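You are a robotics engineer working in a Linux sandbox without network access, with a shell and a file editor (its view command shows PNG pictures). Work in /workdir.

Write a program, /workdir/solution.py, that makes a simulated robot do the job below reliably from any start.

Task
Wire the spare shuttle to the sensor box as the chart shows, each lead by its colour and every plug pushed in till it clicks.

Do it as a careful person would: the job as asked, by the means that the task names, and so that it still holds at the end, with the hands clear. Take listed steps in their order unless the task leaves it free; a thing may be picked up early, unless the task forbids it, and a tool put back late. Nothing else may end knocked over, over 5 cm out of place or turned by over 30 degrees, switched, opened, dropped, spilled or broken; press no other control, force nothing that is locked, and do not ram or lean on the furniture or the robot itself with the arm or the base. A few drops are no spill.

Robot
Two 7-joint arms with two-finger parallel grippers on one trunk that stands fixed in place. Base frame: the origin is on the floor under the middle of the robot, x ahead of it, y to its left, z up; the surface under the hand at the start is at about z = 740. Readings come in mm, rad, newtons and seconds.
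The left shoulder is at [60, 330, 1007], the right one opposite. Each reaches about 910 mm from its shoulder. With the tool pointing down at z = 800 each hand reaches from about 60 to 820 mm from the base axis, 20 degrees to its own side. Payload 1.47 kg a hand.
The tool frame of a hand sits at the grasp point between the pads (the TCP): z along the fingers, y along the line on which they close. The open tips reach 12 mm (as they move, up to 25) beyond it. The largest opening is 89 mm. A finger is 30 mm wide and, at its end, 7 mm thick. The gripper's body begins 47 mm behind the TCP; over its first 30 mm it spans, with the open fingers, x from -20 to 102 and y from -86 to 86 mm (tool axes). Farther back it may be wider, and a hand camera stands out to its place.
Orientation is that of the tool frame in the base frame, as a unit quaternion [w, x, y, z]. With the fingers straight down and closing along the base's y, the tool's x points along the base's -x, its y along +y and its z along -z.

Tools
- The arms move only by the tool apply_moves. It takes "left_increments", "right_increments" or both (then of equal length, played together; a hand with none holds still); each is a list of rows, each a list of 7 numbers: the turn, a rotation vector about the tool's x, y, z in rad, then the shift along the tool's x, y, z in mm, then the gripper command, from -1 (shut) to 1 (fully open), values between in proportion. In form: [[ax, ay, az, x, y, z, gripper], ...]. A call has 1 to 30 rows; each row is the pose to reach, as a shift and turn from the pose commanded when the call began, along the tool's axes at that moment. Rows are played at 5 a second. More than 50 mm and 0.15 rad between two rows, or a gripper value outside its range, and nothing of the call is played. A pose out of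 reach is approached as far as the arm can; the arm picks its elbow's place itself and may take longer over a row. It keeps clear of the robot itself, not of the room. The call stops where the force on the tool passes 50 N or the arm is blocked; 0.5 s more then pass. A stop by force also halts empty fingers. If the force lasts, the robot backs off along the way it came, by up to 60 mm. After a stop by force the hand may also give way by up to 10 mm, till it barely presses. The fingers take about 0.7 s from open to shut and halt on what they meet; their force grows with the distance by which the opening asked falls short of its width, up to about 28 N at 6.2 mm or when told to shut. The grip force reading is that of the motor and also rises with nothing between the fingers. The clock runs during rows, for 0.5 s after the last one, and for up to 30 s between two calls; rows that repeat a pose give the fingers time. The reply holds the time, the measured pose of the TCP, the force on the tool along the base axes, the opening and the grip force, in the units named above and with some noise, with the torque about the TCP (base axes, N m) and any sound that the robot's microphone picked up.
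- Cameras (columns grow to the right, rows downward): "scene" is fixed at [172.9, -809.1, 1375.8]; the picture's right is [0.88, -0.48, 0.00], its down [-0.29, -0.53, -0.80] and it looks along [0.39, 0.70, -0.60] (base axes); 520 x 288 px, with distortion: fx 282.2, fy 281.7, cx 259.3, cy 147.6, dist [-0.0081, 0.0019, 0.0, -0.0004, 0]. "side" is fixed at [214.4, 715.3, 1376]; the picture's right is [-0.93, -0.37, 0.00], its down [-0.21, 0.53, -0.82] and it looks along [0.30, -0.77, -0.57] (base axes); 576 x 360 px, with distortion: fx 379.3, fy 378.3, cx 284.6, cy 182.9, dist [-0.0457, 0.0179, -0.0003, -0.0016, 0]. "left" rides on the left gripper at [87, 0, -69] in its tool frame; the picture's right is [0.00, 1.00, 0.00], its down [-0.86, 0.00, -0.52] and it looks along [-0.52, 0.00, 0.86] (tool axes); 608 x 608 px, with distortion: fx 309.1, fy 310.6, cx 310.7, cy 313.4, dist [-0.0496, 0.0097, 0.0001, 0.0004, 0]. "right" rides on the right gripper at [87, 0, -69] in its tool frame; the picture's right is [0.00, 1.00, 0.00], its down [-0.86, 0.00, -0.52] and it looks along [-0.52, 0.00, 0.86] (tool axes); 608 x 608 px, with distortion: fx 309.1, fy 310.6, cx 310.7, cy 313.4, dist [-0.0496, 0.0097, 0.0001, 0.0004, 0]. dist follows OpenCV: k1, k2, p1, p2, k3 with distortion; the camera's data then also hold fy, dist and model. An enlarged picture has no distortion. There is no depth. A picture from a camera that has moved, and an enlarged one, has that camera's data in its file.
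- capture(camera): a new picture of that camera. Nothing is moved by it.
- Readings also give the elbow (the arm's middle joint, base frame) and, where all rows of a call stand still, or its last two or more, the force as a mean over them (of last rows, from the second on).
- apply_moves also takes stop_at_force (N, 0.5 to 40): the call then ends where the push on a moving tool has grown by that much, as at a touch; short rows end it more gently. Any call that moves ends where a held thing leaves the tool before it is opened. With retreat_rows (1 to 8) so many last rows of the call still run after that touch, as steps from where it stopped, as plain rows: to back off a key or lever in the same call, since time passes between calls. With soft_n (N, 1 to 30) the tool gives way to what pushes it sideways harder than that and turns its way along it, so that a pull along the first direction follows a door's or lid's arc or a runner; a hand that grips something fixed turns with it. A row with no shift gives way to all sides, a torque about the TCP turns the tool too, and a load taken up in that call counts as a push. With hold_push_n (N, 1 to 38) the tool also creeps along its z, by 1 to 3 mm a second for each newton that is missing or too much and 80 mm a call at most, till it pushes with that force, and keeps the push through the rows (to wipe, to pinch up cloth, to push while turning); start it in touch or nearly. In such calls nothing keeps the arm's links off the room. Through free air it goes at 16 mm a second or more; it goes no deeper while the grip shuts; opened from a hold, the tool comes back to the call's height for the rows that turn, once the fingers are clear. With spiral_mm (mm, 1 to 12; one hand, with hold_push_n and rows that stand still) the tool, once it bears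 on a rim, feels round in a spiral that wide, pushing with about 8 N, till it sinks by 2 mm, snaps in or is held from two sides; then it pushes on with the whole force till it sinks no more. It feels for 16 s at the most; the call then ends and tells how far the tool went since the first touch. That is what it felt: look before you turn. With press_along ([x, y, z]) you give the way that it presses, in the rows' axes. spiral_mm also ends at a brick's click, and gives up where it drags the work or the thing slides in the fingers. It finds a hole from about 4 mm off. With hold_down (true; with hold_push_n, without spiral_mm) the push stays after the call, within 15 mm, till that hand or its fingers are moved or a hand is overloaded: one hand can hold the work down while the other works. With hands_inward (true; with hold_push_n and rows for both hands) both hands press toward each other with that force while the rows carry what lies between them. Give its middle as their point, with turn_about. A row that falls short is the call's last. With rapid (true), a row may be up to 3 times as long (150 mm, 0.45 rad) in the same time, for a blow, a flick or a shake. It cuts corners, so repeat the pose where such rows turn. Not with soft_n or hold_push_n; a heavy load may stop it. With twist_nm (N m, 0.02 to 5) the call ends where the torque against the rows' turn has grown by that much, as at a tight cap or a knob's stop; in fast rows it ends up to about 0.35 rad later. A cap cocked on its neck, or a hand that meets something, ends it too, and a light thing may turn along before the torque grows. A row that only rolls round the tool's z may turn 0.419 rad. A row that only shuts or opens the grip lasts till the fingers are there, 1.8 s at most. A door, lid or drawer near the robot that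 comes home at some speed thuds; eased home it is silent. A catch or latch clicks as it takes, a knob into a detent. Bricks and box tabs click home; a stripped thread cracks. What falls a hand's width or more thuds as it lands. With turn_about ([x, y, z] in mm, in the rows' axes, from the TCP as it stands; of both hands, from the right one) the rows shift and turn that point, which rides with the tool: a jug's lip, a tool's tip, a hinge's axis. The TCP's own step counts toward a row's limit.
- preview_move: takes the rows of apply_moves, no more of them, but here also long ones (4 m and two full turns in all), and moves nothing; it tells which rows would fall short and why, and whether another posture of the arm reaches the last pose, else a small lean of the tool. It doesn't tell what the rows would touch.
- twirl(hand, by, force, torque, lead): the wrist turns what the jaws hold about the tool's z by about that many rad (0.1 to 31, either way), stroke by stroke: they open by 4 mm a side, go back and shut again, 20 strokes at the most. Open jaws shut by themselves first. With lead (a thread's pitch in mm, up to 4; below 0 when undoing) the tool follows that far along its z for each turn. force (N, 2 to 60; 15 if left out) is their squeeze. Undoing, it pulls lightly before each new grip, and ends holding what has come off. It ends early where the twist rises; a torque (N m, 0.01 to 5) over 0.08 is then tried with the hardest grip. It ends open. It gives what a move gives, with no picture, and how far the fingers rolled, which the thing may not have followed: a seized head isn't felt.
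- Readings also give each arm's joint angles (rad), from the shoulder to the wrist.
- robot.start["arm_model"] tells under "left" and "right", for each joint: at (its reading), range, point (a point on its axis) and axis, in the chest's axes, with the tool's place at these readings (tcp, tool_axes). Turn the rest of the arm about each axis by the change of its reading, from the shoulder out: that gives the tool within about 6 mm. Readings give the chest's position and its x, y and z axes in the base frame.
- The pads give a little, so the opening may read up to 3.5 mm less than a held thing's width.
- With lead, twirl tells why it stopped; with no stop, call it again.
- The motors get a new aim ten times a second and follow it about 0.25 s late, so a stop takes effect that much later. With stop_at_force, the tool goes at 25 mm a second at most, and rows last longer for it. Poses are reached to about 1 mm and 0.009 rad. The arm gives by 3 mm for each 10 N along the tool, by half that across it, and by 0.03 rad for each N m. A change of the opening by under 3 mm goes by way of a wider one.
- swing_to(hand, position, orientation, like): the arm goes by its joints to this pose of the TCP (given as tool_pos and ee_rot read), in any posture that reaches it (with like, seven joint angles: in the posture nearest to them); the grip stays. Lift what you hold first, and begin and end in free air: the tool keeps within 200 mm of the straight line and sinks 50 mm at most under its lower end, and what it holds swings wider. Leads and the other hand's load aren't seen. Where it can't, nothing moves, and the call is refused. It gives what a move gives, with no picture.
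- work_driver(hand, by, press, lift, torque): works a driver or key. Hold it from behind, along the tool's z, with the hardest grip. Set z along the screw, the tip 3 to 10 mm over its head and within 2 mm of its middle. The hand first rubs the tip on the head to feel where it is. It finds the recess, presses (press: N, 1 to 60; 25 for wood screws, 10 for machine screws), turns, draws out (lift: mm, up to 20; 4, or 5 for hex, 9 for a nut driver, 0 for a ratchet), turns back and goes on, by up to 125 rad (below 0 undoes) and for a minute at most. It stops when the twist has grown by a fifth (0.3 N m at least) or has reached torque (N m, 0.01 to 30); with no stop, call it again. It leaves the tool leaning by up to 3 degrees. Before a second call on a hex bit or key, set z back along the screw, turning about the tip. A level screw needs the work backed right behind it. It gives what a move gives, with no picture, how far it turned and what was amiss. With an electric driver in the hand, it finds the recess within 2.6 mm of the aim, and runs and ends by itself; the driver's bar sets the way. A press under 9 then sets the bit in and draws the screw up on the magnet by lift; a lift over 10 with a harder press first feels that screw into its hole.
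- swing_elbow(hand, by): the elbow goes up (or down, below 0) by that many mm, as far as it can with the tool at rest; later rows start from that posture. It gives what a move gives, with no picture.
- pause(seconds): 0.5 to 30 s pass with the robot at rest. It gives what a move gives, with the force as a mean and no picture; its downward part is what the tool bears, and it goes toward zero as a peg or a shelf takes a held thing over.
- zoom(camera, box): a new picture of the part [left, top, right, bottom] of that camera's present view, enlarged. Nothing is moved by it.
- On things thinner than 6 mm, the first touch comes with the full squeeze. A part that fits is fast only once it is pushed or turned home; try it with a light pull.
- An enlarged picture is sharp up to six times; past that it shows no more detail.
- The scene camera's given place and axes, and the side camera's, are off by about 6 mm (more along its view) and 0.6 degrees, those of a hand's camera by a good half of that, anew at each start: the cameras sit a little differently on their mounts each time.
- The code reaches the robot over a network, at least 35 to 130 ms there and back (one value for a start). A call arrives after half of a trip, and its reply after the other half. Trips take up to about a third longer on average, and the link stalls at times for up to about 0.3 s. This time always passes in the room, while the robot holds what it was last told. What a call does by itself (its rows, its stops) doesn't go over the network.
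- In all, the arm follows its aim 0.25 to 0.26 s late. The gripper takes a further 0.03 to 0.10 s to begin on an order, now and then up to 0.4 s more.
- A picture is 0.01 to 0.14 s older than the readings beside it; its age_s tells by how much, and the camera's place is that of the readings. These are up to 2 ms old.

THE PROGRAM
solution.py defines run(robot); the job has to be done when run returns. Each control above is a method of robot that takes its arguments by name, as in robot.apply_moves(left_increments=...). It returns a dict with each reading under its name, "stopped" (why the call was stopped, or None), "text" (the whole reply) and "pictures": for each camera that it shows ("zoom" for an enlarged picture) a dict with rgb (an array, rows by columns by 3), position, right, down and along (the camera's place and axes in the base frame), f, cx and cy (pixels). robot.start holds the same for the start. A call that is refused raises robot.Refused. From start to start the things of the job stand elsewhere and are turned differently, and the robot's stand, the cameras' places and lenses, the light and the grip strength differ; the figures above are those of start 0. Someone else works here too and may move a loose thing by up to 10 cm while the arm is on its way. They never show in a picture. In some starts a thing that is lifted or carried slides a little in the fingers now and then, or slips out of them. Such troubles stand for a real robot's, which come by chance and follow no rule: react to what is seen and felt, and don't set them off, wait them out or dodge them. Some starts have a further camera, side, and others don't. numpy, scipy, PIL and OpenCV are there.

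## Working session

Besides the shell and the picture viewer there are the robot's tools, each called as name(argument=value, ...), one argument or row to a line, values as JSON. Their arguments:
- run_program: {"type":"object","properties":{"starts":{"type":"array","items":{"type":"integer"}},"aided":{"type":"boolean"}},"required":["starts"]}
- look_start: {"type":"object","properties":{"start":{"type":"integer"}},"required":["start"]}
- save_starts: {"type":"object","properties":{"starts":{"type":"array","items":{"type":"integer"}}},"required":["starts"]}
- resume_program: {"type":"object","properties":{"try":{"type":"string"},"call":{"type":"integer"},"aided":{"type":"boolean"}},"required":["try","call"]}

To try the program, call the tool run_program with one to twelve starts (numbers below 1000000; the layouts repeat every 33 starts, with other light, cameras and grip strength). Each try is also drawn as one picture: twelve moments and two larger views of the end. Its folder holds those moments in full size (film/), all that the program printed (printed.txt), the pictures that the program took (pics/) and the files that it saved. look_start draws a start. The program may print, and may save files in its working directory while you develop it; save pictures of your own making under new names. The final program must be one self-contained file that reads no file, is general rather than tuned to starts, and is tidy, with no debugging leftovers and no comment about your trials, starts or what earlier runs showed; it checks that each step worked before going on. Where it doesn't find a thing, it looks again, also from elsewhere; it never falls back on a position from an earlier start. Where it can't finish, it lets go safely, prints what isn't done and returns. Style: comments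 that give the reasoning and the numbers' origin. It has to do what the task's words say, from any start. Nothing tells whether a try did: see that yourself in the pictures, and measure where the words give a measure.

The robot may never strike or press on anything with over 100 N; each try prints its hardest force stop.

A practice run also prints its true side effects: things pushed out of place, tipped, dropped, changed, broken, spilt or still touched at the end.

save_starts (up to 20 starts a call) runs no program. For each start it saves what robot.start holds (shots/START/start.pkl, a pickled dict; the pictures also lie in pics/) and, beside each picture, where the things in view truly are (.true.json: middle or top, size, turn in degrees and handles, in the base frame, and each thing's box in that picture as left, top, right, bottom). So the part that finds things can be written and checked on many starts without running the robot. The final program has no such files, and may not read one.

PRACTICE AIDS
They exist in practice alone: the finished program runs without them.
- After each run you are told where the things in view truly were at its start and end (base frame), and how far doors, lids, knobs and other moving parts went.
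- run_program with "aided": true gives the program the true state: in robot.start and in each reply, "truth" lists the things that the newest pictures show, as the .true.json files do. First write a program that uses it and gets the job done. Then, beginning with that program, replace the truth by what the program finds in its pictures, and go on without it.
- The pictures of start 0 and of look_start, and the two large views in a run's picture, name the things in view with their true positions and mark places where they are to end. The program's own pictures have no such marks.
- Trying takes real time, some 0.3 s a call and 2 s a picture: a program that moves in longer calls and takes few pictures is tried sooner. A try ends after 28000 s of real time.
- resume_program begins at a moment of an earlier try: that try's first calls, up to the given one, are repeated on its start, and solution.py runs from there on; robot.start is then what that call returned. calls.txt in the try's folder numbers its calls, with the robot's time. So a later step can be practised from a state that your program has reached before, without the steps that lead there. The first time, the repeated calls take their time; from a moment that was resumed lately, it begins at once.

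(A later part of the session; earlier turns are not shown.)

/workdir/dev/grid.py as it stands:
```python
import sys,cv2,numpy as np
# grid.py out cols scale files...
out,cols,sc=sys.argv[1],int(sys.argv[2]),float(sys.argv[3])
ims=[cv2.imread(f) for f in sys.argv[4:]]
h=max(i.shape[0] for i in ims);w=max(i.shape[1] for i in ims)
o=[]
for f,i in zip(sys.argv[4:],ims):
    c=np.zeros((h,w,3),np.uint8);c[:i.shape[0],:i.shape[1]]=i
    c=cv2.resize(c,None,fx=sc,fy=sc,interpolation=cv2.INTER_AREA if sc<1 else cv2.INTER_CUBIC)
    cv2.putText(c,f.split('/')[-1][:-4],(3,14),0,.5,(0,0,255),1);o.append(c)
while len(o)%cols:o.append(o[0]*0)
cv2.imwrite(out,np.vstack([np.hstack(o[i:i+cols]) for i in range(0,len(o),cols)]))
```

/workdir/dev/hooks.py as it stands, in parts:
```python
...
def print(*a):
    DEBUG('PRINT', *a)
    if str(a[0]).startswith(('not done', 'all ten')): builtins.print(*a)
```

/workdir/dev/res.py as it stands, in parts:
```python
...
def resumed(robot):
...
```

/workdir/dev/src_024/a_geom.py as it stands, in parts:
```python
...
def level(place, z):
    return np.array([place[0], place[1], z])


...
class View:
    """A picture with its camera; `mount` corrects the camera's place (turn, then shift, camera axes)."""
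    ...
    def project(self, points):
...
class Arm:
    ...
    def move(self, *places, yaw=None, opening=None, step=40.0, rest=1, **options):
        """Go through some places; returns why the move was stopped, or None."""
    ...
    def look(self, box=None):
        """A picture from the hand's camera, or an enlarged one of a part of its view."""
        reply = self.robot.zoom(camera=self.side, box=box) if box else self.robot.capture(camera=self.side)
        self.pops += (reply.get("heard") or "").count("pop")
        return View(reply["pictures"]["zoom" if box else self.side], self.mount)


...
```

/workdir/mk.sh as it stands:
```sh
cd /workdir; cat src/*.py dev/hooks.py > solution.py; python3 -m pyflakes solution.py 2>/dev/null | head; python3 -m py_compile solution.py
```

```bash
cd /workdir && cat src/b_bench.py src/bb_chart.py src/c_see.py src/cc_held.py
```

```text
# ---------------------------------------------------------------- the bench and the cameras' mounts

class Bench:
    """The row of sockets: `middle` is that of port 3, `yaw` the heading along which plugs go in."""

    def __init__(self, middle, yaw):
        self.middle, self.yaw = middle, yaw
        self.inward, self.left = heading(yaw), leftward(yaw)

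    def point(self, before=0.0, left=0.0, z=SOCKET_Z):
        return self.middle - before * self.inward + left * self.left + (z - SOCKET_Z) * UP

    def socket(self, name):
        return self.point(left=ALONG_ROW[name])

    def before(self, points):
        return (self.middle[:2] - points[..., :2]) @ self.inward[:2]

    def along(self, points):
        return (points[..., :2] - self.middle[:2]) @ self.left[:2]

    def clearance(self, points):
        """How far points (x, y) are from the box, the valve and the shuttle; 0 on or behind them."""
        left = self.along(points)
        beside = np.min([np.maximum(low - left, left - high) for low, high in FIXTURE_SPANS], axis=0)
        return np.hypot(np.maximum(self.before(points), 0), np.maximum(beside, 0))

    def admits(self, outline, place, yaw):
        """Whether a part of the hand stays off the fixtures, for one pose or for arrays of them."""
        points = np.vstack([rectangle(*strip, cell=20) for strip in outline])
        return self.clearance(placed(points, place, yaw)).min(-1) > 3


def ring_evidence(view, xs, ys):
    """For each place at socket height, how much it looks like a bright ring round a dark hole."""
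    grey = view.rgb.min(2).astype(np.float32)
    grid = np.stack(np.broadcast_arrays(xs[:, None], ys[None, :], SOCKET_Z), -1)
    spokes = [np.array([0, np.cos(a), np.sin(a)]) for a in np.arange(8) * np.pi / 4]
    ring = np.array([view.sample(grid + 7 * spoke, grey) for spoke in spokes])
    outside = np.array([view.sample(grid + 12 * spoke, grey) for spoke in spokes])
    weakest = np.sort(ring - np.maximum(outside, view.sample(grid, grey)), 0)[:4].mean(0)
    return np.clip(weakest / (ring.mean(0) + 20), 0, None)


def find_row(views):
    """The evidence for the likeliest place of the row of sockets, and that place, to about 10 mm."""
    cell = 2.0
    xs, ys = np.arange(400, 860, cell), np.arange(-700, 700, cell)
    maps = [ndimage.maximum_filter(ring_evidence(view, xs, ys), 3) for view in views]
    best = (0.0, None)
    for yaw in np.radians(np.arange(-15, 15.1, 0.5)):
        total = 0
        for evidence in maps:
            shifts = [np.round(-v * leftward(yaw)[:2] / cell).astype(int) for v in ALONG_ROW.values()]
            summed = sum(np.roll(evidence, shift, (0, 1)) for shift in shifts)
            total = total + cv2.GaussianBlur(cv2.dilate(summed, np.ones((7, 7))), (0, 0), 1.5)
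        i, j = np.unravel_index(total.argmax(), total.shape)
        if total[i, j] > best[0]:
            best = (total[i, j], Bench(np.array([xs[i], ys[j], SOCKET_Z]), yaw))
    return best


def find_ring(view, near, yaw, reach):
    """The middle of a socket's ring within `reach` mm of a place, in its upright face, and the match (0..1)."""
    cell = 0.25
    t = np.arange(-10, 10.01, cell)
    radius = np.hypot(*np.meshgrid(t, t))
    ring = cv2.GaussianBlur(((radius > 5.6) & (radius < 8.3)).astype(np.float32), (0, 0), 2)
    t = np.arange(-10 - reach, 10.01 + reach, cell)
    face = view.sample(near + t[None, :, None] * leftward(yaw) + t[:, None, None] * UP)
    match = cv2.matchTemplate(face.min(2).astype(np.float32), ring, cv2.TM_CCOEFF_NORMED)
    _, score, _, (j, i) = cv2.minMaxLoc(match)
    if not (0 < i < len(match) - 1 and 0 < j < len(match) - 1):
        return near, 0.0
    across = (j + peak_offset(match[i, j - 1:j + 2])) * cell - reach
    up = (i + peak_offset(match[i - 1:i + 2, j])) * cell - reach
    return near + across * leftward(yaw) + up * UP, score


def peak_offset(three):
    before, top, after = three
    return 0.5 * (before - after) / min(before - 2 * top + after, -1e-9)


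def adjust(views, bench, reach):
    """Fit both cameras' mounts and the bench's place to the rings seen in (side, view) pairs.

    Returns the mounts, the bench and whether the fit can be trusted."""
    sightings = []
    for side, view in views:
        rings = [(left, *find_ring(view, bench.point(left=left), bench.yaw, reach)) for left in ALONG_ROW.values()]
        rings = [(left, *view.project(point)) for left, point, score in rings if score > RING_MATCH]
        if rings:
            sightings.append((side, view, np.array(rings)))

    def unpack(x):
        return {"left": x[:6], "right": x[6:12]}, Bench(bench.middle + [x[12], x[13], 0], bench.yaw + x[14])

    def residuals(x):
        mounts, moved = unpack(x)
        errors = [0.2 * x / spread]
        for side, view, rings in sightings:
            view.set_mount(mounts[side])
            errors.append((view.project(moved.point(left=rings[:, :1])) - rings[:, 1:]).ravel())
        return np.concatenate(errors)

    spread = np.r_[np.tile([0.006] * 3 + [4.0] * 3, 2), 30, 30, 0.1]
    fit = least_squares(residuals, np.zeros(15), loss="soft_l1", f_scale=0.3, x_scale=spread)
    mounts, moved = unpack(fit.x)
    for side, view in views:
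        view.set_mount(mounts[side])
    enough = all(sum(len(rings) for hand, _, rings in sightings if hand == side) >= 12 for side in SIDES)
    return mounts, moved, enough and np.median(np.abs(fit.fun[15:])) < 0.5


# ---------------------------------------------------------------- the chart

def lettering(ink):
    """An inked area stretched to a fixed size and blurred, so that different typefaces can be compared."""
    rows, columns = np.nonzero(ink > 0.5)
    if len(rows) < 10:
        return np.zeros(24 * 160)
    ink = ink[rows.min():rows.max() + 1, columns.min():columns.max() + 1].astype(np.float32)
    ink = cv2.GaussianBlur(cv2.resize(ink, (160, 24), interpolation=cv2.INTER_AREA), (0, 0), 1.5).ravel()
    return (ink - ink.mean()) / (np.linalg.norm(ink - ink.mean()) + 1e-6)


def written(text):
    """A text as the chart would print it, in a plain bold typeface."""
    page = Image.new("L", (600, 90))
    ImageDraw.Draw(page).text((5, 5), text, 255, ImageFont.load_default(60), stroke_width=1)
    return lettering(np.array(page) / 255)


def best_match(likeness, names):
    """One name for each row, by the best total likeness; None unless each row's own favourite is that name."""
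    _, columns = linear_sum_assignment(-likeness)
    return [names[k] for k in columns] if (columns == likeness.argmax(1)).all() else None


def chart_frames(rgb):
    """Corners (clockwise from the top left) of the five frames round the names in an upright picture."""
    grey = cv2.cvtColor(rgb, cv2.COLOR_RGB2GRAY).astype(np.float32)
    paper = cv2.morphologyEx(grey, cv2.MORPH_CLOSE, np.ones((15, 15)))
    contours, family = cv2.findContours((grey < 0.86 * paper).astype(np.uint8), cv2.RETR_CCOMP, cv2.CHAIN_APPROX_NONE)
    frames = []
    for contour, (_, _, _, parent) in zip(contours, family[0] if contours else []):
        hull = cv2.convexHull(contour)[:, 0].astype(np.float32)
        corners = hull[[(hull @ way).argmax() for way in ([-1, -2], [1, -2], [1, 2], [-1, 2])]]
        width, height = np.linalg.norm(corners[1] - corners[0]), np.linalg.norm(corners[3] - corners[0])
        if parent >= 0 and width > 40 and 3 < width / (height + 1) < 8 and (
                cv2.contourArea(corners) > 0.85 * cv2.contourArea(hull)):
            frames.append(corners)
    stacks = [[other for other in frames if np.abs(other - frame)[:, 0].max() < 0.4 * np.ptp(frame[:, 0])]
              for frame in frames]
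    stacks = [stack for stack in stacks if len(stack) == 5]
    return np.array(sorted(stacks[0], key=lambda corners: corners[0, 1])) if stacks else None


def read_chart(picture):
    """{colour: (port, far socket)} from a hand's picture of the chart, or None if it can't be read for sure."""
    rgb = np.ascontiguousarray(picture[::-1, ::-1])  # the hand's camera sees the bench upside down
    frames = chart_frames(rgb)
    if frames is None:
        return None
    # Seen square on, at 100 pixels to a row: the end of the lead's sketch, then the framed name.
    square = [[[100, top], [480, top], [480, top + 74], [100, top + 74]] for top in 13 + 100 * np.arange(5)]
    warp, _ = cv2.findHomography(frames.reshape(-1, 2), np.float32(square).reshape(-1, 2))
    page = cv2.warpPerspective(rgb, warp, (500, 500), flags=cv2.INTER_CUBIC).astype(np.float32)
    names, colours = [], []
    for row in page.reshape(5, 100, -1, 3):
        row = row / np.percentile(row[:, 100:480], 75, axis=(0, 1))
        ink = 1 - row[24:76, 111:469].mean(2)
        names.append(lettering(ink / np.percentile(ink, 97)))
        end = row[56:74, 45:75]
        shares = [layer.mean() for layer in colour_layers(end).values()]
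        colours.append(shares + [(end.max(2) < 0.5).mean() * (1 - sum(shares))])
    far_names = [name for name in ALONG_ROW if not name.isdigit()]
    colours = best_match(np.array(colours), COLOURS)
    names = best_match(np.array(names) @ np.array([written(name) for name in far_names]).T, far_names)
    # The rows are those of ports 1 to 5, from the top.
    return colours and names and {colour: (port, name) for port, colour, name in zip("12345", colours, names)}


# ---------------------------------------------------------------- the leads on the table

def colour_layers(image):
    """How much each pixel of an image, divided by its white, shows each of the four bright colours."""
    hue, saturation, value = cv2.split(cv2.cvtColor(image.astype(np.float32), cv2.COLOR_RGB2HSV))
    lit = ramp(saturation * value, 0.08, 0.16)
    return {colour: lit * ramp(saturation / full, 0.4, 0.65) * (np.abs(wrap(np.radians(hue - middle))) < np.radians(spread))
            for colour, (middle, spread, full) in HUES.items()}


@dataclass(eq=False)
class Plug:
    """A loose plug: the middle of its coloured body (x, y), where it points, and the run of its cable."""
    colour: str
    place: np.ndarray
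    yaw: float
    score: float
    table: "TableMap"
    cable: np.ndarray

    def points(self, shape):
        return placed(shape, self.place, self.yaw)

    def line(self):
        """Points along the middle of the plug and of its cable."""
        return np.vstack([self.points(rectangle(-16, 30, 0, 0, cell=4)), self.cable[:, :2]])


def distinct(plugs):
    """Of several sightings of one plug, keep the surest."""
    kept = []
    for plug in sorted(plugs, key=lambda plug: -plug.score):
        if all(np.linalg.norm(plug.place - other.place) > 12 for other in kept):
            kept.append(plug)
    return kept


def truest(plug, sightings):
    """Of about equally sure sightings of a plug, the one from most nearly overhead."""
    return min((other for other in sightings if other.colour == plug.colour and other.score > 0.85 * plug.score
                and np.linalg.norm(other.place - plug.place) < 12), key=lambda other: other.table.sideways(other.place))


class TableMap:
    """The table from above, a pixel to the millimetre: where each lead's colour is seen."""

    BODY = rectangle(-9, 9, 0, 6)
    TAIL = np.vstack([rectangle(-20, -13, 0, 2.5), rectangle(-31, -23, 0, 1)])
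    FLANKS = np.vstack([rectangle(-10, 10, 9.5, 11), rectangle(-22, -15, 7, 8.5)])
    NOSE = np.vstack([rectangle(13.5, 20, 0, 6), rectangle(21, 30, 0, 3)])

    def __init__(self, view, bench, centre, reach):
        self.view, self.bench, self.low = view, bench, np.asarray(centre[:2]) - reach
        sides = [np.arange(2 * half) for half in reach]
        self.points = self.low + lattice(*sides).reshape(len(sides[0]), -1, 2)
        grid = np.dstack([self.points, np.full(self.points.shape[:2], PLUG_Z - 2)])
        inside = ((view.sample(grid, view.clear_part()) > 0.99) & (bench.clearance(self.points) > 6)
                  & (bench.before(self.points) < TABLE_DEPTH))
        # Most of what is seen is the grey table, which gives the picture's white.
        image = view.sample(grid).astype(np.float32) * inside[..., None]
        self.white = np.median(image[inside], axis=0)
        image /= self.white
        # Black is what is much darker than the table right round it; wide dark areas (the floor) are not.
        table = cv2.morphologyEx(cv2.blur(image.min(2), (3, 3)), cv2.MORPH_CLOSE, np.ones((35, 35)))
        self.seen = (inside & (table > 0.45)).astype(np.float32)
        self.layers = {colour: layer * self.seen for colour, layer in colour_layers(image).items()}
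        bright = cv2.dilate(sum(self.layers.values()), np.ones((3, 3)))
        black = ramp(image.max(2) / (table + 0.01), 0.6, 0.45) * (1 - bright) * self.seen
        # The shadows along other plugs are as dark, but not 4 mm wide.
        black = cv2.morphologyEx(black, cv2.MORPH_OPEN, cv2.getStructuringElement(cv2.MORPH_CROSS, (3, 3)))
        patches, count = ndimage.label(black > 0.15)
        areas = ndimage.sum_labels(black, patches, np.arange(count + 1))
        self.layers["black"] = black * (areas > 70)[patches] * (patches > 0)

    def sideways(self, place):
        """How far along the row a place is from the camera; things off the table seem shifted by a tenth of that."""
        return abs(self.bench.along(place) - self.bench.along(self.view.place))

    def at(self, layer, points):
        index = np.moveaxis(points - self.low, -1, 0)
        return ndimage.map_coordinates(layer, index, order=1, mode="constant", output=np.float32)

    def foreign(self, colour):
        return np.max([layer for other, layer in self.layers.items() if other != colour], axis=0)

    def plugs(self, colour):
        """The loose plugs of one colour, the surest first."""
        own = self.layers[colour]
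        likely = np.maximum(own, 0.7 * self.foreign(colour))

        def score(poses):
            body, tail, flanks, nose = (self.at(layer, placed(part, poses, poses[:, 2])).mean(-1) for layer, part in (
                (likely, self.BODY), (likely, self.TAIL), (own, self.FLANKS), (own, self.NOSE)))
            return body ** 3 * (0.5 + 0.5 * tail) * (1 - 0.7 * flanks) * (1 - nose)

        # A 15 mm body fills most of a 15 mm square, the 5 mm cable a third of it.
        bulk = cv2.GaussianBlur(cv2.blur(own, (13, 13)), (0, 0), 2)
        peaks = (bulk == ndimage.maximum_filter(bulk, 9)) & (bulk > 0.45)
        found = []
        for start in self.points[peaks][np.argsort(-bulk[peaks])[:12]]:
            pose = np.r_[start, 0.0]
            for shifts, turns in (([-4, 0, 4], np.arange(0, 360, 12)), (np.arange(-3, 3.1, 1.5), np.arange(-9, 10, 3)),
                                  (np.arange(-1, 1.1, 0.5), np.arange(-3, 3.1, 1))):
                poses = pose + lattice(shifts, shifts, np.radians(turns))
                scores = score(poses)
                pose = poses[scores > scores.max() - 0.005].mean(0) if len(turns) < 10 else poses[scores.argmax()]
            place, yaw = pose[:2], wrap(pose[2])
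            # Seen from above, a seated plug looks like one that lies with its nose inside the box.
            if scores.max() > PLUG_MATCH and self.bench.clearance(place + 22 * heading(yaw)[:2]) > 0:
                found.append(Plug(colour, place, yaw, scores.max(), self, self.trace(colour, place - 20 * heading(yaw)[:2], yaw)))
        return distinct(found)

    def end_of_cable(self, colour, socket):
        """A guess at a plug that doesn't show: it lies where the cable from its lead's other plug is last seen."""
        run = self.trace(colour, self.bench.point(50, ALONG_ROW[socket])[:2], self.bench.yaw)[::-1] + [0, 0, np.pi]
        return Plug(colour, run[0, :2] + 20 * heading(run[0, 2])[:2], wrap(run[0, 2]), 0.0, self, run)

    def trace(self, colour, place, yaw):
        """Follow a cable back from a place, in 4 mm steps, as rows of x, y and the heading towards its plug."""
        own = self.layers[colour]
        # 1 where the colour shows, -1 on bare table, 0 where it could be hidden.
        evidence = own - (1 - own) * (1 - self.foreign(colour)) * self.seen
        turns = np.radians(np.arange(-30, 31, 3))
        probe = rectangle(-14, -2, 0, 1, cell=1)
        run = [place]
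        while 4 * len(run) < CABLE_LENGTH - 20 and self.at(self.seen, place[None])[0] > 0.5:
            scores = self.at(evidence, placed(probe, place, yaw + turns)).mean(-1) - 0.6 * turns ** 2
            if scores.max() < -0.4:
                break
            yaw += turns[scores.argmax()]
            place = place - 4 * heading(yaw)[:2]
            run.append(place)
        if len(run) < 2:
            return np.array([[*place, yaw]])
        dx, dy = ndimage.uniform_filter1d(-np.gradient(run, axis=0), 5, axis=0, mode="nearest").T
        return np.c_[run, np.unwrap(np.arctan2(dy, dx))]


# ---------------------------------------------------------------- a plug in the hand or in a socket

def plug_skin(view, tip, forward, behind):
    """The upper side of a plug, unrolled: a row for each distance behind its tip."""
    side = np.cross(UP, forward)
    around = np.radians(np.arange(-50, 51, 4))[:, None]
    return view.sample(tip - behind[:, None, None] * forward + PLUG_RADIUS * (np.cos(around) * UP + np.sin(around) * side))


def colour_share(pixels, colour):
    """The share of some pixels, divided by their white, that have a lead's colour."""
    layers = colour_layers(pixels)
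    if colour == "black":
        return np.mean((pixels.max(2) < 0.6) * (1 - sum(layers.values())))
    return layers[colour].mean()


def collar_shift(view, tip, forward):
    """How much farther forward than expected a held plug is, by the edge between its body and its bright collar."""
    behind = np.arange(COLLAR_END - 14, COLLAR_END + 14, 0.1)
    skin = np.log(plug_skin(view, tip, forward, behind).min(2) + 12.0).mean(1)
    # A step from bright to dark, with a collar's length of bright before it and dark body after it.
    sharp = -ndimage.gaussian_filter1d(skin, 2, order=1)
    broad = np.convolve(np.pad(skin, 60, "edge"), np.r_[-np.ones(60), 0, np.ones(60)] / 60, "valid")
    best = np.argmax(np.maximum(sharp, 0) * np.maximum(broad, 0))
    return COLLAR_END - behind[best], broad[best]
```

```bash
cd /workdir && cat src/d_plan.py dev/hooks.py
```

```text
# ---------------------------------------------------------------- what to do next

@dataclass
class Scene:
    """What a survey shows: the loose plugs, and the colour in each socket that is filled."""
    plugs: list
    filled: dict

    def loose(self, colour):
        return [plug for plug in self.plugs if plug.colour == colour]

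    def anchor(self, colour):
        """The socket that holds one end of a lead, if any does."""
        return next((name for name, other in self.filled.items() if other == colour), None)

    def follow(self, guess):
        """Make up for a plug that doesn't show, or for a hidden stretch of its cable, from the lead's other end."""
        if not self.loose(guess.colour):
            self.plugs.append(guess)
            return
        plug = self.loose(guess.colour)[0]
        near, far = plug.cable, guess.cable
        hidden = int(np.linalg.norm(far[0, :2] - near[-1, :2]) / 4)
        if hidden < 25 and 4 * (len(near) + hidden + len(far)) < CABLE_LENGTH:
            far = far + [0, 0, near[-1, 2] + wrap(far[0, 2] - near[-1, 2]) - far[0, 2]]
            plug.cable = np.vstack([near[:-1], np.linspace(near[-1], far[0], hidden, endpoint=False), far])


@dataclass
class Care:
    """How choosy a step is: the berth given to tall things, the hindrance put up with and the dearest pull."""
    berth: float
    stray: float
    cost: float


# At first the fingers have to be clear of everything. Failing that, tall things need only be beyond their inner
# edges and a cable may lie across the plug's pin or tail. Last, any pull will do that keeps off the fixtures.
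CHOOSY, LENIENT, LAST_RESORT = Care(24, SPECK, 2), Care(16, 3 * SPECK, 4), Care(16, 3 * SPECK, 9)


class Surroundings:
    """What is in the way of the fingers near one lead, on one map.

    The fingers are 30 mm wide and, when open for a plug, stand from 12 to 19 mm on either side of it.
    Things that are `tall` (plugs, cables off the table) have to be `berth` mm off, or they could get caught."""

    def __init__(self, table, scene, plug, berth):
        self.table, self.bench, self.berth = table, table.bench, berth
        self.own, self.foreign = table.layers[plug.colour], table.foreign(plug.colour)
        self.tall, self.wired = np.zeros_like(self.own), np.zeros_like(self.own)
        for name, colour in scene.filled.items():
            socket = self.bench.socket(name)[:2]
            if colour != plug.colour:
                aloft = np.linalg.norm(table.points - socket, axis=-1) < ALOFT
                self.tall = np.maximum(self.tall, table.layers[colour] * aloft)
                self.wired = np.maximum(self.wired, table.layers[colour])
            self.block(socket, self.bench.yaw, [(0, 11), (-45, 11), (-65, 3), (-65, -3), (-45, -11), (0, -11)])
        for other in scene.plugs:
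            if other is not plug:
                self.block(other.place, other.yaw, [(30, 3), (20, 6), (-11, 6), (-11, -6), (20, -6), (30, -3)])

    def block(self, place, yaw, outline):
        corners = placed(np.array(outline, float), place, yaw) - self.table.low
        cv2.fillConvexPoly(self.tall, np.round(corners[:, ::-1]).astype(np.int32), 1.0)

    def area(self, layer, place, yaw, *strips):
        """Square millimetres of a layer within strips (back, front, inner, outer) about some poses."""
        return sum(self.table.at(layer, placed(rectangle(back, front, inner, outer), place, yaw)).mean(-1)
                   * (front - back) * 2 * (outer - inner) for back, front, inner, outer in strips)

    def on_plug(self, place, yaw):
        """How much hinders a grip on a plug with its body here. A cable across its tail would be carried along."""
        return (self.area(self.foreign, place, yaw, (-45, -11, 0, 2), (-11, 18, 0, 5), (18, 29, 0, 2))
                + self.area(self.tall, place, yaw, (-20, 21, 0, self.berth), (21, 38, 0, 7))
                + 100 * ~self.bench.admits(HAND_BODY, place, yaw))

    def beside_plug(self, place, yaw):
        """How much cable lies where the finger tips come down."""
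        return self.area(np.maximum(self.own, self.foreign), place, yaw, (-19, 14, 10.5, 20))

    def on_cable(self, place, yaw):
        """How much hinders a grip on the cable here."""
        unseen = self.area(1 - self.own, place, yaw, (-12, 12, 0, 1))
        return (np.maximum(unseen - 15, 0) + self.area(self.foreign, place, yaw, (-18, 18, 0, self.berth - 6))
                + self.area(self.own, place, yaw, (-18, 18, 8, self.berth - 4))
                + self.area(self.tall, place, yaw, (-20, 24, 0, self.berth))
                + 100 * ~self.bench.admits(HAND_BODY, place, yaw))


def gap(points, line):
    """The distance from each of some points to the nearest of a line's."""
    return np.linalg.norm(points[..., None, :] - line, axis=-1).min(-1, initial=np.inf)


def nearness(line, plug, far, near):
    """1 if a line of points comes within `near` of a plug's middle line, 0 if it stays `far` away."""
    return float(ramp(gap(plug.points(rectangle(-18, 26, 0, 0, cell=4)), line).min(), far, near))


def cover(bench, socket, partner, plug):
    """How badly the half of a wired lead that hangs from `socket` would cover a loose plug (0..1).

    A wired lead lies in half an ellipse that reaches 210 mm from the sockets."""
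    angle = np.linspace(0, np.pi / 2, 30)
    before = np.r_[0, 10, 20, 30 + 180 * np.sin(angle)]
    left = ALONG_ROW[socket] + (ALONG_ROW[partner] - ALONG_ROW[socket]) / 2 * np.r_[0, 0, 0, 1 - np.cos(angle)]
    line = bench.point(before[:, None], left[:, None])[:, :2]
    return max(nearness(line[before < ALOFT], plug, 50, 25), 0.7 * nearness(line, plug, 35, 12))


def lies_on(upper, lower):
    """Whether the lead of one plug lies on that of another: where they meet, the lower one's colour breaks off."""
    def breaks(plug):
        line = np.vstack([plug.points(rectangle(-12, 11, 0, 0, cell=4))[::-1], plug.cable[:, :2]])
        line, table = ndimage.zoom(line, (3, 1), order=1), plug.table
        return line[(table.at(table.layers[plug.colour], line) < 0.4) & (table.at(table.seen, line) > 0.9)]

    hidden = breaks(lower)
    hidden = hidden[gap(hidden, upper.line()) < 5]
    # Black also fades where it passes over a bright colour; then that one breaks off as well.
    return bool(((gap(hidden, breaks(upper)) > 6) | (upper.colour == "black")).any())


def overhang(plugs, bench):
    """How far a loose lead's loop hangs over the table's edge (0..1)."""
    if len(plugs) < 2 or min(bench.before(plug.cable[-1]) for plug in plugs) < TABLE_DEPTH - 25:
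        return 0.0
    return ramp(CABLE_LENGTH - 4 * sum(len(plug.cable) for plug in plugs), 100, 170)


def lead_order(scene, bench, wiring):
    """The colours that are left, in the order in which their leads get least in each other's way."""
    loose = {colour: scene.loose(colour) for colour in COLOURS if scene.loose(colour)}

    def harm(first, later):
        ends = wiring[first]
        covering = sum(cover(bench, socket, partner, plug) for socket, partner in (ends, ends[::-1])
                       for plug in loose[later] if socket not in scene.filled)
        pairs = list(itertools.product(loose[first], loose[later]))
        crowding = max(0.3 * nearness(other.line(), plug, 24, 18) + nearness(other.line(), plug, 8, 5)
                       for plug, other in pairs)
        dragging = 0.8 * any(lies_on(other, plug) for plug, other in pairs)
        # The free plug of a hanging loop tends to roll off, so it had better find no wired cables to roll under.
        rolling = 0.3 * overhang(loose[later], bench)
        return covering + crowding + dragging + rolling + 0.1 * bool(scene.anchor(later))

    harms = {pair: harm(*pair) for pair in itertools.permutations(loose, 2)}
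    DEBUG("harms", {a[:3] + ">" + b[:3]: round(float(v), 1) for (a, b), v in harms.items() if v > 0.15})
    return min(itertools.permutations(loose), key=lambda order: sum(map(harms.get, itertools.combinations(order, 2))))


def end_order(scene, bench, colour, ends):
    """The loose plugs of a lead, each with its socket, the one to put in first ahead."""
    plugs = scene.loose(colour)
    sockets = sorted((name for name in ends if name not in scene.filled), key=ALONG_ROW.get)
    if len(plugs) == 1:
        return [(plugs[0], min(sockets, key=lambda name: abs(ALONG_ROW[name] - bench.along(plugs[0].place))))]
    # The right end goes to the right socket, so that the cable gets no curl. The way it bends tells which that is.
    plugs.sort(key=lambda plug: bench.along(plug.place) + 100 * (plug.cable[:64][-1, 2] - plug.cable[0, 2]))

    def drawback(k):
        plug, other = plugs[k], plugs[1 - k]
        spread = (ALONG_ROW[sockets[k]] - bench.along(other.place)) * (2 * k - 1)
        hindered = Surroundings(plug.table, scene, plug, CHOOSY.berth).on_plug(plug.place, plug.yaw) > SPECK
        # The other end stays easiest to pick if the two are left about as far apart as the cable likes to lie.
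        return (abs(spread - 200) / 200 + 1.5 * ramp(spread, 125, 60) + 0.5 * hindered
                + cover(bench, sockets[k], sockets[1 - k], other))

    return [(plugs[k], sockets[k]) for k in sorted((0, 1), key=drawback)]


def unwound_yaws(scene, bench, plug, name):
    """A plug's yaw, counted so that turning it to the bench's undoes a curl in its cable; then the shortest way."""
    shortest = bench.yaw + wrap(plug.yaw - bench.yaw)
    anchor = scene.anchor(plug.colour)
    if not anchor or len(plug.cable) < 70 or np.linalg.norm(plug.cable[-1, :2] - bench.socket(anchor)[:2]) > 90:
        return [shortest]
    # From one socket to the other a plain arch turns by half a turn.
    turning = plug.cable[0, 2] - plug.cable[-1, 2] + wrap(plug.cable[-1, 2] - bench.yaw - np.pi)
    excess = turning + np.pi * np.sign(ALONG_ROW[name] - ALONG_ROW[anchor])
    curls = round((bench.yaw + excess - shortest) / (2 * np.pi))
    return [shortest + 2 * np.pi * curls, shortest] if curls else [shortest]


def pulls(scene, plug, name, around, k, least):
    """Ways to pull a plug `least` mm or more into the open by point k of its cable; the plug trails the hand.

    Each is (cost, where the hand goes, the yaw it turns to, where the plug's body ends up), the best first."""
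    bench, grip, grip_yaw = around.bench, plug.cable[k, :2], plug.cable[k, 2]
    length = 20 + 4 * k
    distances, turns = lattice(length + np.arange(least, 200, 15), np.radians(np.arange(-90, 91, 10))).T
    yaws = grip_yaw + wrap(np.arctan2(*(plug.place - grip)[::-1]) + turns - grip_yaw)
    ways = np.c_[np.cos(yaws), np.sin(yaws)]
    goals = plug.place - distances[:, None] * ways
    bodies = goals + length * ways
    share = np.linspace(0.2, 1, 9)[:, None]
    route, route_yaws = grip + share[..., None] * (goals - grip), grip_yaw + share * (yaws - grip_yaw)

    # The plug should end up free even if it lands a centimetre off, or at least farther from the sockets.
    margin = np.array([[0, 0], [12, 0], [-12, 0], [0, 10], [0, -10]])
    hindered = np.tanh(around.on_plug(placed(margin, bodies, yaws), np.tile(yaws[:, None], len(margin))) / 30).mean(1)
    costs = hindered * (2 + ramp(bench.before(bodies), 220, 40))
    costs += 0.3 * np.tanh(around.area(around.foreign, bodies, yaws, (-19, 14, 10.5, 20)) / 30)
    # On its way the hand must not meet anything, nor drag a wired cable that lies on top of this one.
    for layer, weight in ((around.tall, 3), (around.wired, 2)):
        costs += weight * np.tanh(around.area(layer, route, route_yaws, (-16, 16, 0, 12)).max(0) / 30)
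    costs += 9 * ~bench.admits(HAND_BODY, route, route_yaws).all(0)
    # Bringing the two legs of the lead together would curl it.
    far_leg = plug.cable[k + 45:, :2]
    closest = np.minimum(gap(route, far_leg).min(0), gap(bodies, far_leg))
    costs += 2 * ramp(closest, np.clip(gap(np.array([grip, plug.place]), far_leg).min(), 20, 110), 0)
    # The lead stays on the table, and slack towards an end that is plugged in.
    costs += np.maximum(bench.before(goals) - (TABLE_DEPTH - 45), 0) / 40
    costs += np.maximum(bench.before(bodies) - (TABLE_DEPTH - 90), 0) / 40
    if anchor := scene.anchor(plug.colour):
        tether = bench.point(40, ALONG_ROW[anchor])[:2]
        costs += np.maximum(np.linalg.norm(goals - tether, axis=1) + length + 40 - CABLE_LENGTH, 0) / 10
        # From that end the cable needs room to bend round as it likes to, else the plug rolls over into a curl.
        aside = (bench.along(goals) - ALONG_ROW[anchor]) * np.sign(ALONG_ROW[name] - ALONG_ROW[anchor])
        costs += np.clip(BEND_RADIUS * (1 + np.cos(yaws - bench.yaw)) - aside, 0, 120) / 40
    costs += np.linalg.norm(goals - grip, axis=1) / 300 + 0.25 * np.abs(yaws - grip_yaw)
    costs += 0.15 * np.abs(wrap(yaws - bench.yaw))
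    return [(costs[n], goals[n], yaws[n], bodies[n]) for n in np.argsort(costs)]


import builtins, pickle, time
np.set_printoptions(precision=1, suppress=True, linewidth=220)
_LOG = open('log.txt', 'w'); _N = [0, 0]; _JOB = []; _REC = []
def DEBUG(*a):
    t = max((arm.reply.get('clock', 0) for arm in _JOB[0].arms.values())) if _JOB else 0
    builtins.print(f'[{_N[0]} t{t:.0f}]', *[round(float(v), 2) if isinstance(v, (float, np.floating)) else v for v in a], file=_LOG, flush=True)
def _count(robot):
    for name in ('apply_moves', 'swing_to', 'capture', 'zoom'):
        def wrapped(f=getattr(robot, name), **k):
            _N[0] += 1
            r = f(**k)
            if r.get('heard') and r['heard'] != 'snap': DEBUG('HEARD', r['heard'])
            if r.get('stopped') and 'as much as was asked' not in r['stopped']: DEBUG('NOTE stop', f.__name__, r['stopped'][:110])
            return r
        setattr(robot, name, wrapped)
def DEBUG_IF(c, *a):
    if c: DEBUG(*a)
def DEBUG_HELD(view, *a):
    DEBUG(*a)
    if a[-1] > 0 or abs(a[2]) > 3 or a[4]: cv2.imwrite(f'held{_N[0]}.jpg', view.rgb[..., ::-1])
def DEBUG_SCENE(scene, tables):
    looks = [(t.view, t) for t in tables]
    b = _JOB[0].bench; _N[1] += 1
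    xs = np.arange(b.middle[0] + 30, b.middle[0] - 345, -1.5); ys = np.arange(b.middle[1] + 540, b.middle[1] - 570, -1.5)
    G = np.stack(np.broadcast_arrays(xs[:, None], ys[None], 745.), -1)
    k = np.argmin([np.abs(ys - v.place[1]) for v, _ in looks], 0); im = np.zeros(G.shape, np.uint8)
    for i, (v, t) in enumerate(looks): im[:, k == i] = np.clip(v.sample(G) / t.white * 170, 0, 255)[:, k == i]
    px = lambda p: np.round(np.stack([ys[0] - p[..., 1], xs[0] - p[..., 0]], -1) / 1.5).astype(np.int32)
    for p in scene.plugs: cv2.polylines(im, [px(p.points(np.array([[-14, -11], [14, -11], [36, 0], [14, 11], [-14, 11]])))], 1, (255, 0, 255))
    for p in scene.plugs:
        for q in px(p.cable[::3, :2]): cv2.circle(im, tuple(map(int, q)), 1, (255, 255, 255), -1)
    cv2.putText(im, str(_N[0]), (690, 240), 0, .5, (255, 0, 0)); cv2.imwrite(f'map{_N[1]:02d}.jpg', im[..., ::-1])
    DEBUG('SCENE', sorted(scene.filled), [(p.colour[:3], round(float(p.score), 2)) for p in scene.plugs if p.score < .85], len(scene.plugs))
    pickle.dump(({s: a.mount for s, a in _JOB[0].arms.items()}, (b.middle, b.yaw)), open('cal.pkl', 'wb'))
_init = Job.__init__
def _job_init(self, robot):
    _count(robot); _init(self, robot); _JOB.append(self)
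Job.__init__ = _job_init
def print(*a):
    DEBUG('PRINT', *a)
    if str(a[0]).startswith(('not done', 'all ten')): builtins.print(*a)
```

```bash
cd /workdir && ls runs/024_start39 runs/024_start39/film | head -80; awk -F'[][ ]' '$2>=205 && $2<=300' runs/024_start39/log.txt | cut -c1-220; sed -n 228,250p runs/024_start39/calls.txt | cut -c1-260
```

```text
runs/024_start39:
cal.pkl
calls.txt
film
film.png
log.txt
map01.jpg
map02.jpg
map03.jpg
map04.jpg
map05.jpg
map06.jpg
map07.jpg
map08.jpg
map09.jpg
map10.jpg
map11.jpg
map12.jpg
map13.jpg
map14.jpg
map15.jpg
pics
printed.txt
solution.py

runs/024_start39/film:
00_0s.png
01_22s.png
02_59s.png
03_85s.png
04_121s.png
05_178s.png
06_232s.png
07_335s.png
08_422s.png
09_528s.png
10_744s.png
11_785s.png
[222 t349] SCENE ['1', '3', '5', 'END SENSOR', 'PART SENSOR'] [('bla', 0.74), ('bla', 0.56)] 5
[222 t349] harms {'blu>bla': 1.0, 'bla>yel': 0.4, 'bla>blu': 1.0}
[222 t349] STEP yellow HOME SENSOR [585.5 -20.1] -0.83 0.95 ('right', 0, 0.7) 24 2
[226 t355] close [582.5 -20.6] -1.0 0.99 804.1 65.79
[226 t355] plans None 2
[226 t355] STEP yellow HOME SENSOR [585.5 -20.1] -0.83 0.95 ('right', 0, 0.7) 16 4
[229 t358] close [582.5 -20.3] -0.5 0.99 695.34 56.92
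[229 t358] plans 20 3.87
[229 t358] pull yellow 20 [486.  -13.6] -7.43 [ 448.4 -120.7] 36.28 right 0
[232 t362] cable [486.1 -12.9  -0.2] [ 0.   0.   0.   0.   8.2 33.2]
[236 t369] descend 0.4 [0.7 0.3] True
[238 t371] cable width 3.8
[239 t378] carry [-1.4  1.4  0.1] 3.8 False 
[241 t385] NOTE let_go stopped [ 450.7 -120.1  884. ]
[244 t388] HEARD pop
[252 t398] NOTE socket 3 True True 1
[252 t398] SCENE ['1', '5', 'END SENSOR', 'PART SENSOR'] [] 6
[252 t398] harms {'yel>ora': 1.1, 'yel>bla': 0.8, 'ora>bla': 1.0, 'blu>bla': 1.0, 'bla>yel': 0.4, 'bla>blu': 1.0}
[252 t398] STEP black VALVE BACK [507.  156.7] -25.33 0.99 ('left', 0, 0.7) 24 2
[256 t403] close [507.4 156.6] -25.5 0.98 0.0 0.0
[260 t410] descend 0.3 [-1.3  0.8] True
[263 t412] held 15.0 2.1 1.24 [] -1
[264 t422] carry [ 0.9 -1.4 -1.5] 15.0 False 
[265 t422] held 15.0 1.7 0.92 [] -1
[270 t430] push False [10.6  0.6 -0.4] snap
[281 t447] SCENE ['1', '5', 'END SENSOR', 'PART SENSOR', 'VALVE BACK'] [] 5
[281 t447] harms {'yel>ora': 1.1, 'yel>bla': 0.9, 'ora>bla': 1.1, 'blu>bla': 1.4, 'bla>blu': 0.8}
[281 t447] STEP black 4 [507.6  54.3] -23.7 1.0 ('left', 0, 0.7) 24 2
[285 t452] close [506.8  54.5] -24.08 1.0 0.0 0.0
[289 t459] descend 0.1 [0.1 0.3] True
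[292 t462] held 14.8 0.8 1.35 [] -1
[293 t470] carry [-0.  -0.2 -0.9] 14.8 False 
[294 t470] held 14.8 -0.3 1.11 [] -1
[300 t479] push False [10.2  0.4 -0. ] snap
228 357.9 s apply_moves
229 357.9 s capture
230 361.2 s swing_to
231 362.3 s apply_moves
232 362.4 s capture
233 364.0 s apply_moves
234 365.9 s apply_moves
235 367.1 s apply_moves
236 369.1 s apply_moves
237 370.1 s apply_moves
238 371.4 s apply_moves
239 377.9 s apply_moves
240 379.2 s apply_moves
241 384.9 s apply_moves
242 386.3 s apply_moves
243 388.5 s apply_moves
244 390.0 s swing_to
245 391.8 s apply_moves
246 391.8 s capture
247 393.6 s swing_to
248 394.7 s apply_moves
249 394.8 s capture
250 396.6 s swing_to
```

```bash
cd /workdir && awk -F'[][ ]' '$2>=360 && $2<=460' runs/024_start63/log.txt | cut -c1-220; sed -n 385,402p runs/024_start63/calls.txt | cut -c1-260; cat dev/res.py dev/x_letgo.py
```

```text
[378 t616] SCENE ['1', '3', '4', 'END SENSOR', 'HOME SENSOR', 'PART SENSOR', 'VALVE BACK'] [('gre', 0.73)] 3
[378 t616] harms {}
[378 t616] STEP green 5 [ 447.9 -236.9] 29.5 0.73 ('right', 0, 0.7) 24 2
[382 t621] close [ 451.9 -234.6] 30.5 0.59 237.59 100.68
[382 t621] plans 4 1.18
[382 t621] pull green 4 [ 416.9 -255.1] 32.8 [ 375.8 -152.5] -49.5 right 0
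[385 t624] cable [ 416.7 -254.8    0.5] [  0.    0.   25.3  87.9 165.4 166.9]
[389 t631] descend 0.3 [ 0.4 -1.4] True
[391 t634] cable width 3.3
[392 t639] carry [  5.1 -14.2  10.8] 3.3 True 
[393 t641] PRINT the lead was held back or left the fingers on its way; looking again
[393 t641] TROUBLE the lead was held back or left the fingers on its way
[395 t648] NOTE let_go stopped [ 392.  -189.2  870.6]
[406 t662] SCENE ['1', '3', '4', 'END SENSOR', 'HOME SENSOR', 'PART SENSOR', 'VALVE BACK'] [] 3
[406 t662] harms {}
[406 t662] STEP green 5 [ 441.3 -190.9] 21.57 0.99 ('right', 0, 0.7) 24 2
[410 t667] close [ 442.1 -189.6] 22.43 1.0 18.87 0.0
[410 t667] plans None 2
[410 t667] STEP green 5 [ 441.3 -190.9] 21.57 0.99 ('right', 0, 0.7) 16 4
[413 t670] close [ 442.2 -189.5] 22.5 1.0 19.91 0.0
[417 t677] descend 0.3 [-0.  -1.2] True
[420 t680] held 14.7 0.4 1.07 [] -1
[421 t689] carry [-0.4  0.  -0.2] 14.7 False 
[422 t689] held 14.7 -0.2 0.95 [] -1
[427 t697] push False [10.7 -0.7 -0.8] snap
[438 t715] SCENE ['1', '3', '4', '5', 'END SENSOR', 'HOME SENSOR', 'PART SENSOR', 'VALVE BACK'] [] 2
[438 t715] harms {}
[438 t715] STEP blue 2 [369.4 212.7] -35.67 1.0 ('left', 0, 0.7) 24 2
[442 t720] close [369.9 212.6] -35.62 1.0 0.0 0.0
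[446 t728] descend 0.2 [-0.7  0.6] True
[449 t730] held 14.9 1.6 1.04 [] -1
[451 t748] carry [ 0.3 -1.1  0.6] 14.9 False 
[452 t748] held 14.9 2.3 0.7 [] -1
[458 t757] push False [10.2 -0.9  0.3] snap
385 624.2 s capture
386 625.8 s apply_moves
387 627.8 s apply_moves
388 629.1 s apply_moves
389 631.2 s apply_moves
390 632.2 s apply_moves
391 633.6 s apply_moves
392 639.1 s apply_moves
393 641.1 s apply_moves
394 642.5 s apply_moves
395 647.5 s apply_moves
396 648.9 s apply_moves
397 651.5 s apply_moves
398 653.9 s swing_to
399 655.6 s apply_moves
400 655.7 s capture
401 657.3 s swing_to
402 658.5 s apply_moves
"""res.py RUN_startS CALL [extra.py]: append a resuming run() to solution.py"""
import sys,pickle,base64,re,numpy as np
d,call=sys.argv[1],int(sys.argv[2]); s=int(d.split('start')[-1])
st=pickle.load(open(f'/workdir/shots/{s%33}/start.pkl','rb'))
mounts,(mid,yaw)=pickle.load(open(f'/workdir/runs/{d}/cal.pkl','rb'))
filled=[]
for l in open(f'/workdir/runs/{d}/log.txt'):
    m=re.match(r"\[(\d+) t\d+\] SCENE (\[.*?\])",l)
    if m:
        filled=eval(m[2])
        if int(m[1])>=call: break
model={k:st[k] for k in ('arm_model','chest axes','chest position')}
blob=base64.b64encode(pickle.dumps((model,{k:list(map(float,v)) for k,v in mounts.items()},list(map(float,mid)),float(yaw),filled))).decode()
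code=f'''
import base64
def resumed(robot):
    model, mounts, mid, yaw, filled = pickle.loads(base64.b64decode("{blob}"))
    for k, v in model.items(): robot.start.setdefault(k, v)
    job = Job(robot); _N[0] = {call}
    for side, arm in job.arms.items(): arm.mount = np.array(mounts[side]); arm.opening = min(arm.width, 89)
    job.bench = Bench(np.array(mid), yaw); job.clicked = set(filled)
    job.wiring = dict(yellow=("1", "HOME SENSOR"), blue=("2", "VALVE OUT"), orange=("3", "PART SENSOR"), black=("4", "VALVE BACK"), green=("5", "END SENSOR"))
    job.colour_of = {{n: c for c, e in job.wiring.items() for n in e}}
    return job
def run(robot):
    job = resumed(robot)
    try: job.wire()
    except Trouble as t: print(t)
    job.hands_off(); builtins.print(len(job.clicked), "in")
'''
if len(sys.argv)>3: code+=open(sys.argv[3]).read()
open('/workdir/solution.py','a').write(code)

def run(robot):
    job = resumed(robot); arm = job.arms["left"]
    def show(tag):
        r = arm.reply
        builtins.print(tag, arm.place, arm.width, r["left_ft_force"], r["left_wrist_torque"], r.get("stopped"), r.get("heard"))
    show("start")
    arm.move(opening=26, rest=2); show("open")
    for z in (802, 805, 808, 812, 818, 826, 840):
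        arm.move(level(arm.place, z), step=3, rest=2); show(z)
        if z in (805, 812): arm.look()
```

```bash
cd /workdir && python3 dev/grid.py dev/g.png 2 0.9 runs/024_start39/map0[4-9].jpg && ls runs/024_start39/pics | head -80 | tr '\n' ' '
```

```text
000_left.json 000_left.png 000_right.json 000_right.png 000_scene.json 000_scene.png 000_side.json 000_side.png 007_left.json 007_left.png 008_right.json 008_right.png 013_left.json 013_left.png 016_left.json 016_left.png 020_left.json 020_left.png 023_left.json 023_left.png 027_left.json 027_left.png 030_left.json 030_left.png 035_right.json 035_right.png 039_right.json 039_right.png 042_right.json 042_right.png 046_right.json 046_right.png 049_right.json 049_right.png 053_right.json 053_right.png 058_left.json 058_left.png 061_left.json 061_left.png 065_right.json 065_right.png 068_left.json 068_left.png 073_right.json 073_right.png 082_zoom.json 082_zoom.png 085_zoom.json 085_zoom.png 097_right.json 097_right.png 101_left.json 101_left.png 104_left.json 104_left.png 109_right.json 109_right.png 117_zoom.json 117_zoom.png 120_zoom.json 120_zoom.png 133_right.json 133_right.png 136_left.json 136_left.png 140_left.json 140_left.png 144_right.json 144_right.png 152_zoom.json 152_zoom.png 155_zoom.json 155_zoom.png 167_right.json 167_right.png 170_left.json 170_left.png 173_left.json 173_left.png 
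```

View /workdir/dev/g.png

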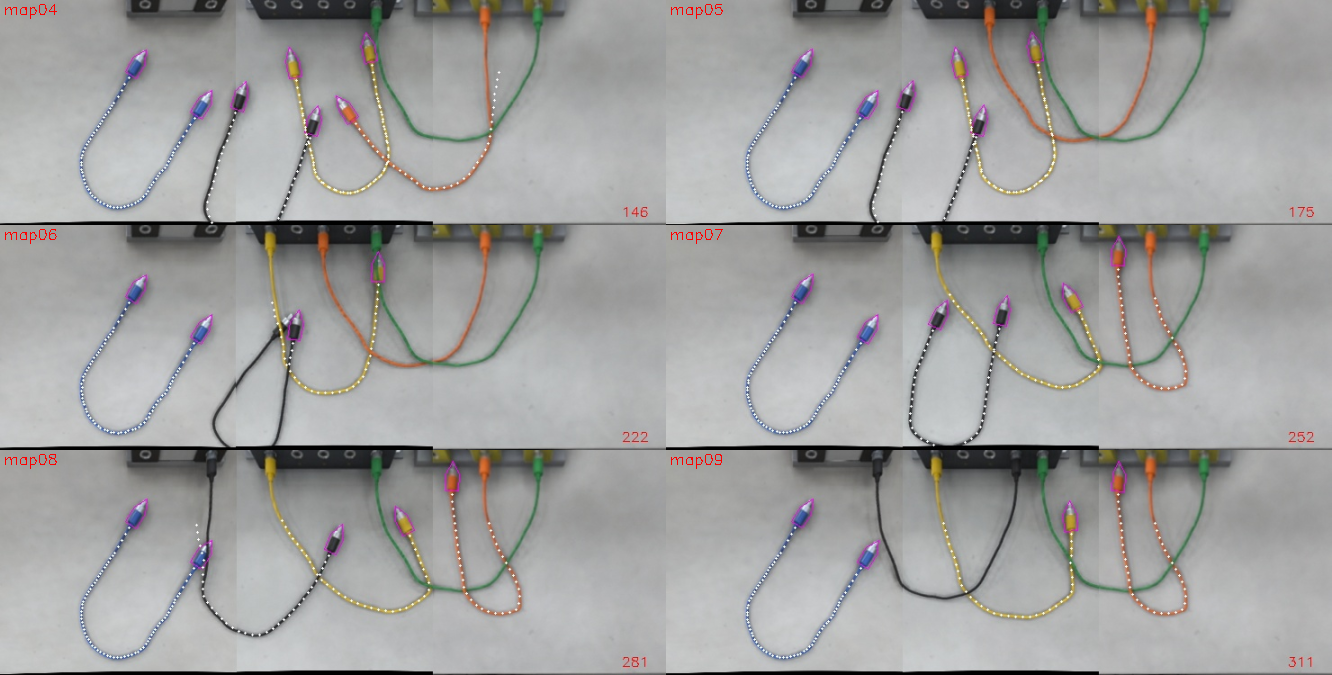

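```bash
cd /workdir && cat > dev/x_hook.py <<'EOF'

def run(robot):
    job = resumed(robot); arm = job.arms["right"]; other = job.arms["left"]
    def show(tag):
        r = arm.reply
        builtins.print(tag, arm.place, arm.width, r["right_ft_force"], r["right_wrist_torque"], r.get("stopped"), r.get("heard"))
    def pic(tag):
        s = View(robot.capture(camera="scene")["pictures"]["scene"])
        u, v = s.project(level(arm.place, max(arm.place[2] - 20, 770))[None])[0]
        z = robot.zoom(camera="scene", box=[int(u - 40), int(v - 30), int(u + 40), int(v + 30)])["pictures"]["zoom"]["rgb"]
        cv2.imwrite(f"s_{tag}.png", z[..., ::-1])
        cv2.imwrite(f"h_{tag}.png", arm.look().rgb[..., ::-1])
    show("start"); pic("a")
    arm.move(opening=26, rest=2); show("open"); pic("b")
    for z in (790, 810, 830, 850, 870, 880):
        arm.move(level(arm.place, z), step=5, rest=2); show(z)
        if z in (790, 830, 870): pic(z)
EOF
sh mk.sh && python3 dev/res.py 024_start39 239 dev/x_hook.py
```

```text
(no output)
```

resume_program(
  try="024_start39",
  call=239,
)

```text
start 39: the program ran to its end; ended at 391 s after 22 calls; force stops 0; side effects: sr orange lead is still touched; picture: runs/025_start39/film.png
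truly, at the start (base frame, mm): yellow lead middle [431.0, 32.0, 743.0]; yellow plug middle [554.0, 122.0, 747.0], turned -79.0 degrees; yellow plug middle [579.0, -4.0, 747.0], turned -79.0 degrees; blue lead middle [405.0, 402.0, 743.0]; blue plug middle [555.0, 384.0, 747.0], turned -122.0 degrees; blue plug middle [488.0, 275.0, 747.0], turned -122.0 degrees; orange lead middle [356.0, -61.0, 744.0]; orange plug middle [475.0, 34.0, 747.0], turned -74.0 degrees; orange plug middle [504.0, -89.0, 747.0], turned -76.0 degrees; black lead middle [350.0, 195.0, 743.0]; black plug middle [501.0, 210.0, 747.0], turned -109.0 degrees; black plug middle [459.0, 89.0, 747.0], turned -109.0 degrees; green lead middle [314.0, -223.0, 741.0]; green plug middle [465.0, -204.0, 747.0], turned -107.0 degrees; green plug middle [427.0, -325.0, 747.0], turned -107.0 degrees
truly, at the end (base frame, mm): yellow lead middle [467.0, 10.0, 749.0]; yellow plug middle [619.0, 150.0, 780.0], turned -89.0 degrees; yellow plug middle [539.0, -63.0, 748.0], turned -61.0 degrees; blue lead middle [405.0, 402.0, 743.0]; blue plug middle [555.0, 384.0, 747.0], turned -122.0 degrees; blue plug middle [488.0, 275.0, 747.0], turned -122.0 degrees; orange lead middle [505.0, -81.0, 818.0]; orange plug middle [619.0, 69.0, 780.0], turned -87.0 degrees; orange plug middle [619.0, -204.0, 781.0], turned -92.0 degrees; black lead middle [383.0, 135.0, 743.0]; black plug middle [512.0, 156.0, 748.0], turned -116.0 degrees; black plug middle [519.0, 49.0, 748.0], turned -102.0 degrees; green lead middle [503.0, -152.0, 807.0]; green plug middle [619.0, -10.0, 780.0], turned -89.0 degrees; green plug middle [620.0, -285.0, 780.0], turned -90.0 degrees
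start [ 447.1 -119.4  771.2] 3.5 [0.5, 0.0, 0.5] [-0.01, 0.0, 0.0] None None
open [ 447.2 -119.4  771.2] 25.7 [0.9, 0.8, -0.1] [0.03, 0.0, -0.02] None None
790 [ 448.6 -119.   789. ] 25.7 [0.6, 0.0, 0.2] [0.01, -0.02, -0.01] None None
810 [ 448.5 -119.8  811.3] 25.7 [0.9, -0.4, 0.0] [-0.02, -0.01, -0.03] None None
830 [ 449.5 -120.1  828.1] 25.7 [-0.3, -0.6, -0.5] [0.02, 0.01, 0.01] None None
850 [ 449.3 -118.7  849.5] 25.7 [0.9, -0.4, -1.1] [0.05, -0.01, -0.04] None None
870 [ 450.  -119.8  871.2] 25.3 [0.7, 0.7, -0.7] [0.02, -0.07, -0.03] None None
880 [ 450.2 -120.6  880.3] 25.3 [3.3, 1.3, -1.8] [-0.02, -0.14, -0.03] None None
```

```bash
cd /workdir/runs/025_start39 && python3 ../../dev/grid.py ../../dev/g.png 5 0.5 h_a.png h_b.png h_790.png h_830.png h_870.png && python3 ../../dev/grid.py ../../dev/g2.png 3 0.8 s_a.png s_b.png s_790.png s_830.png s_870.png
```

```text
(no output)
```

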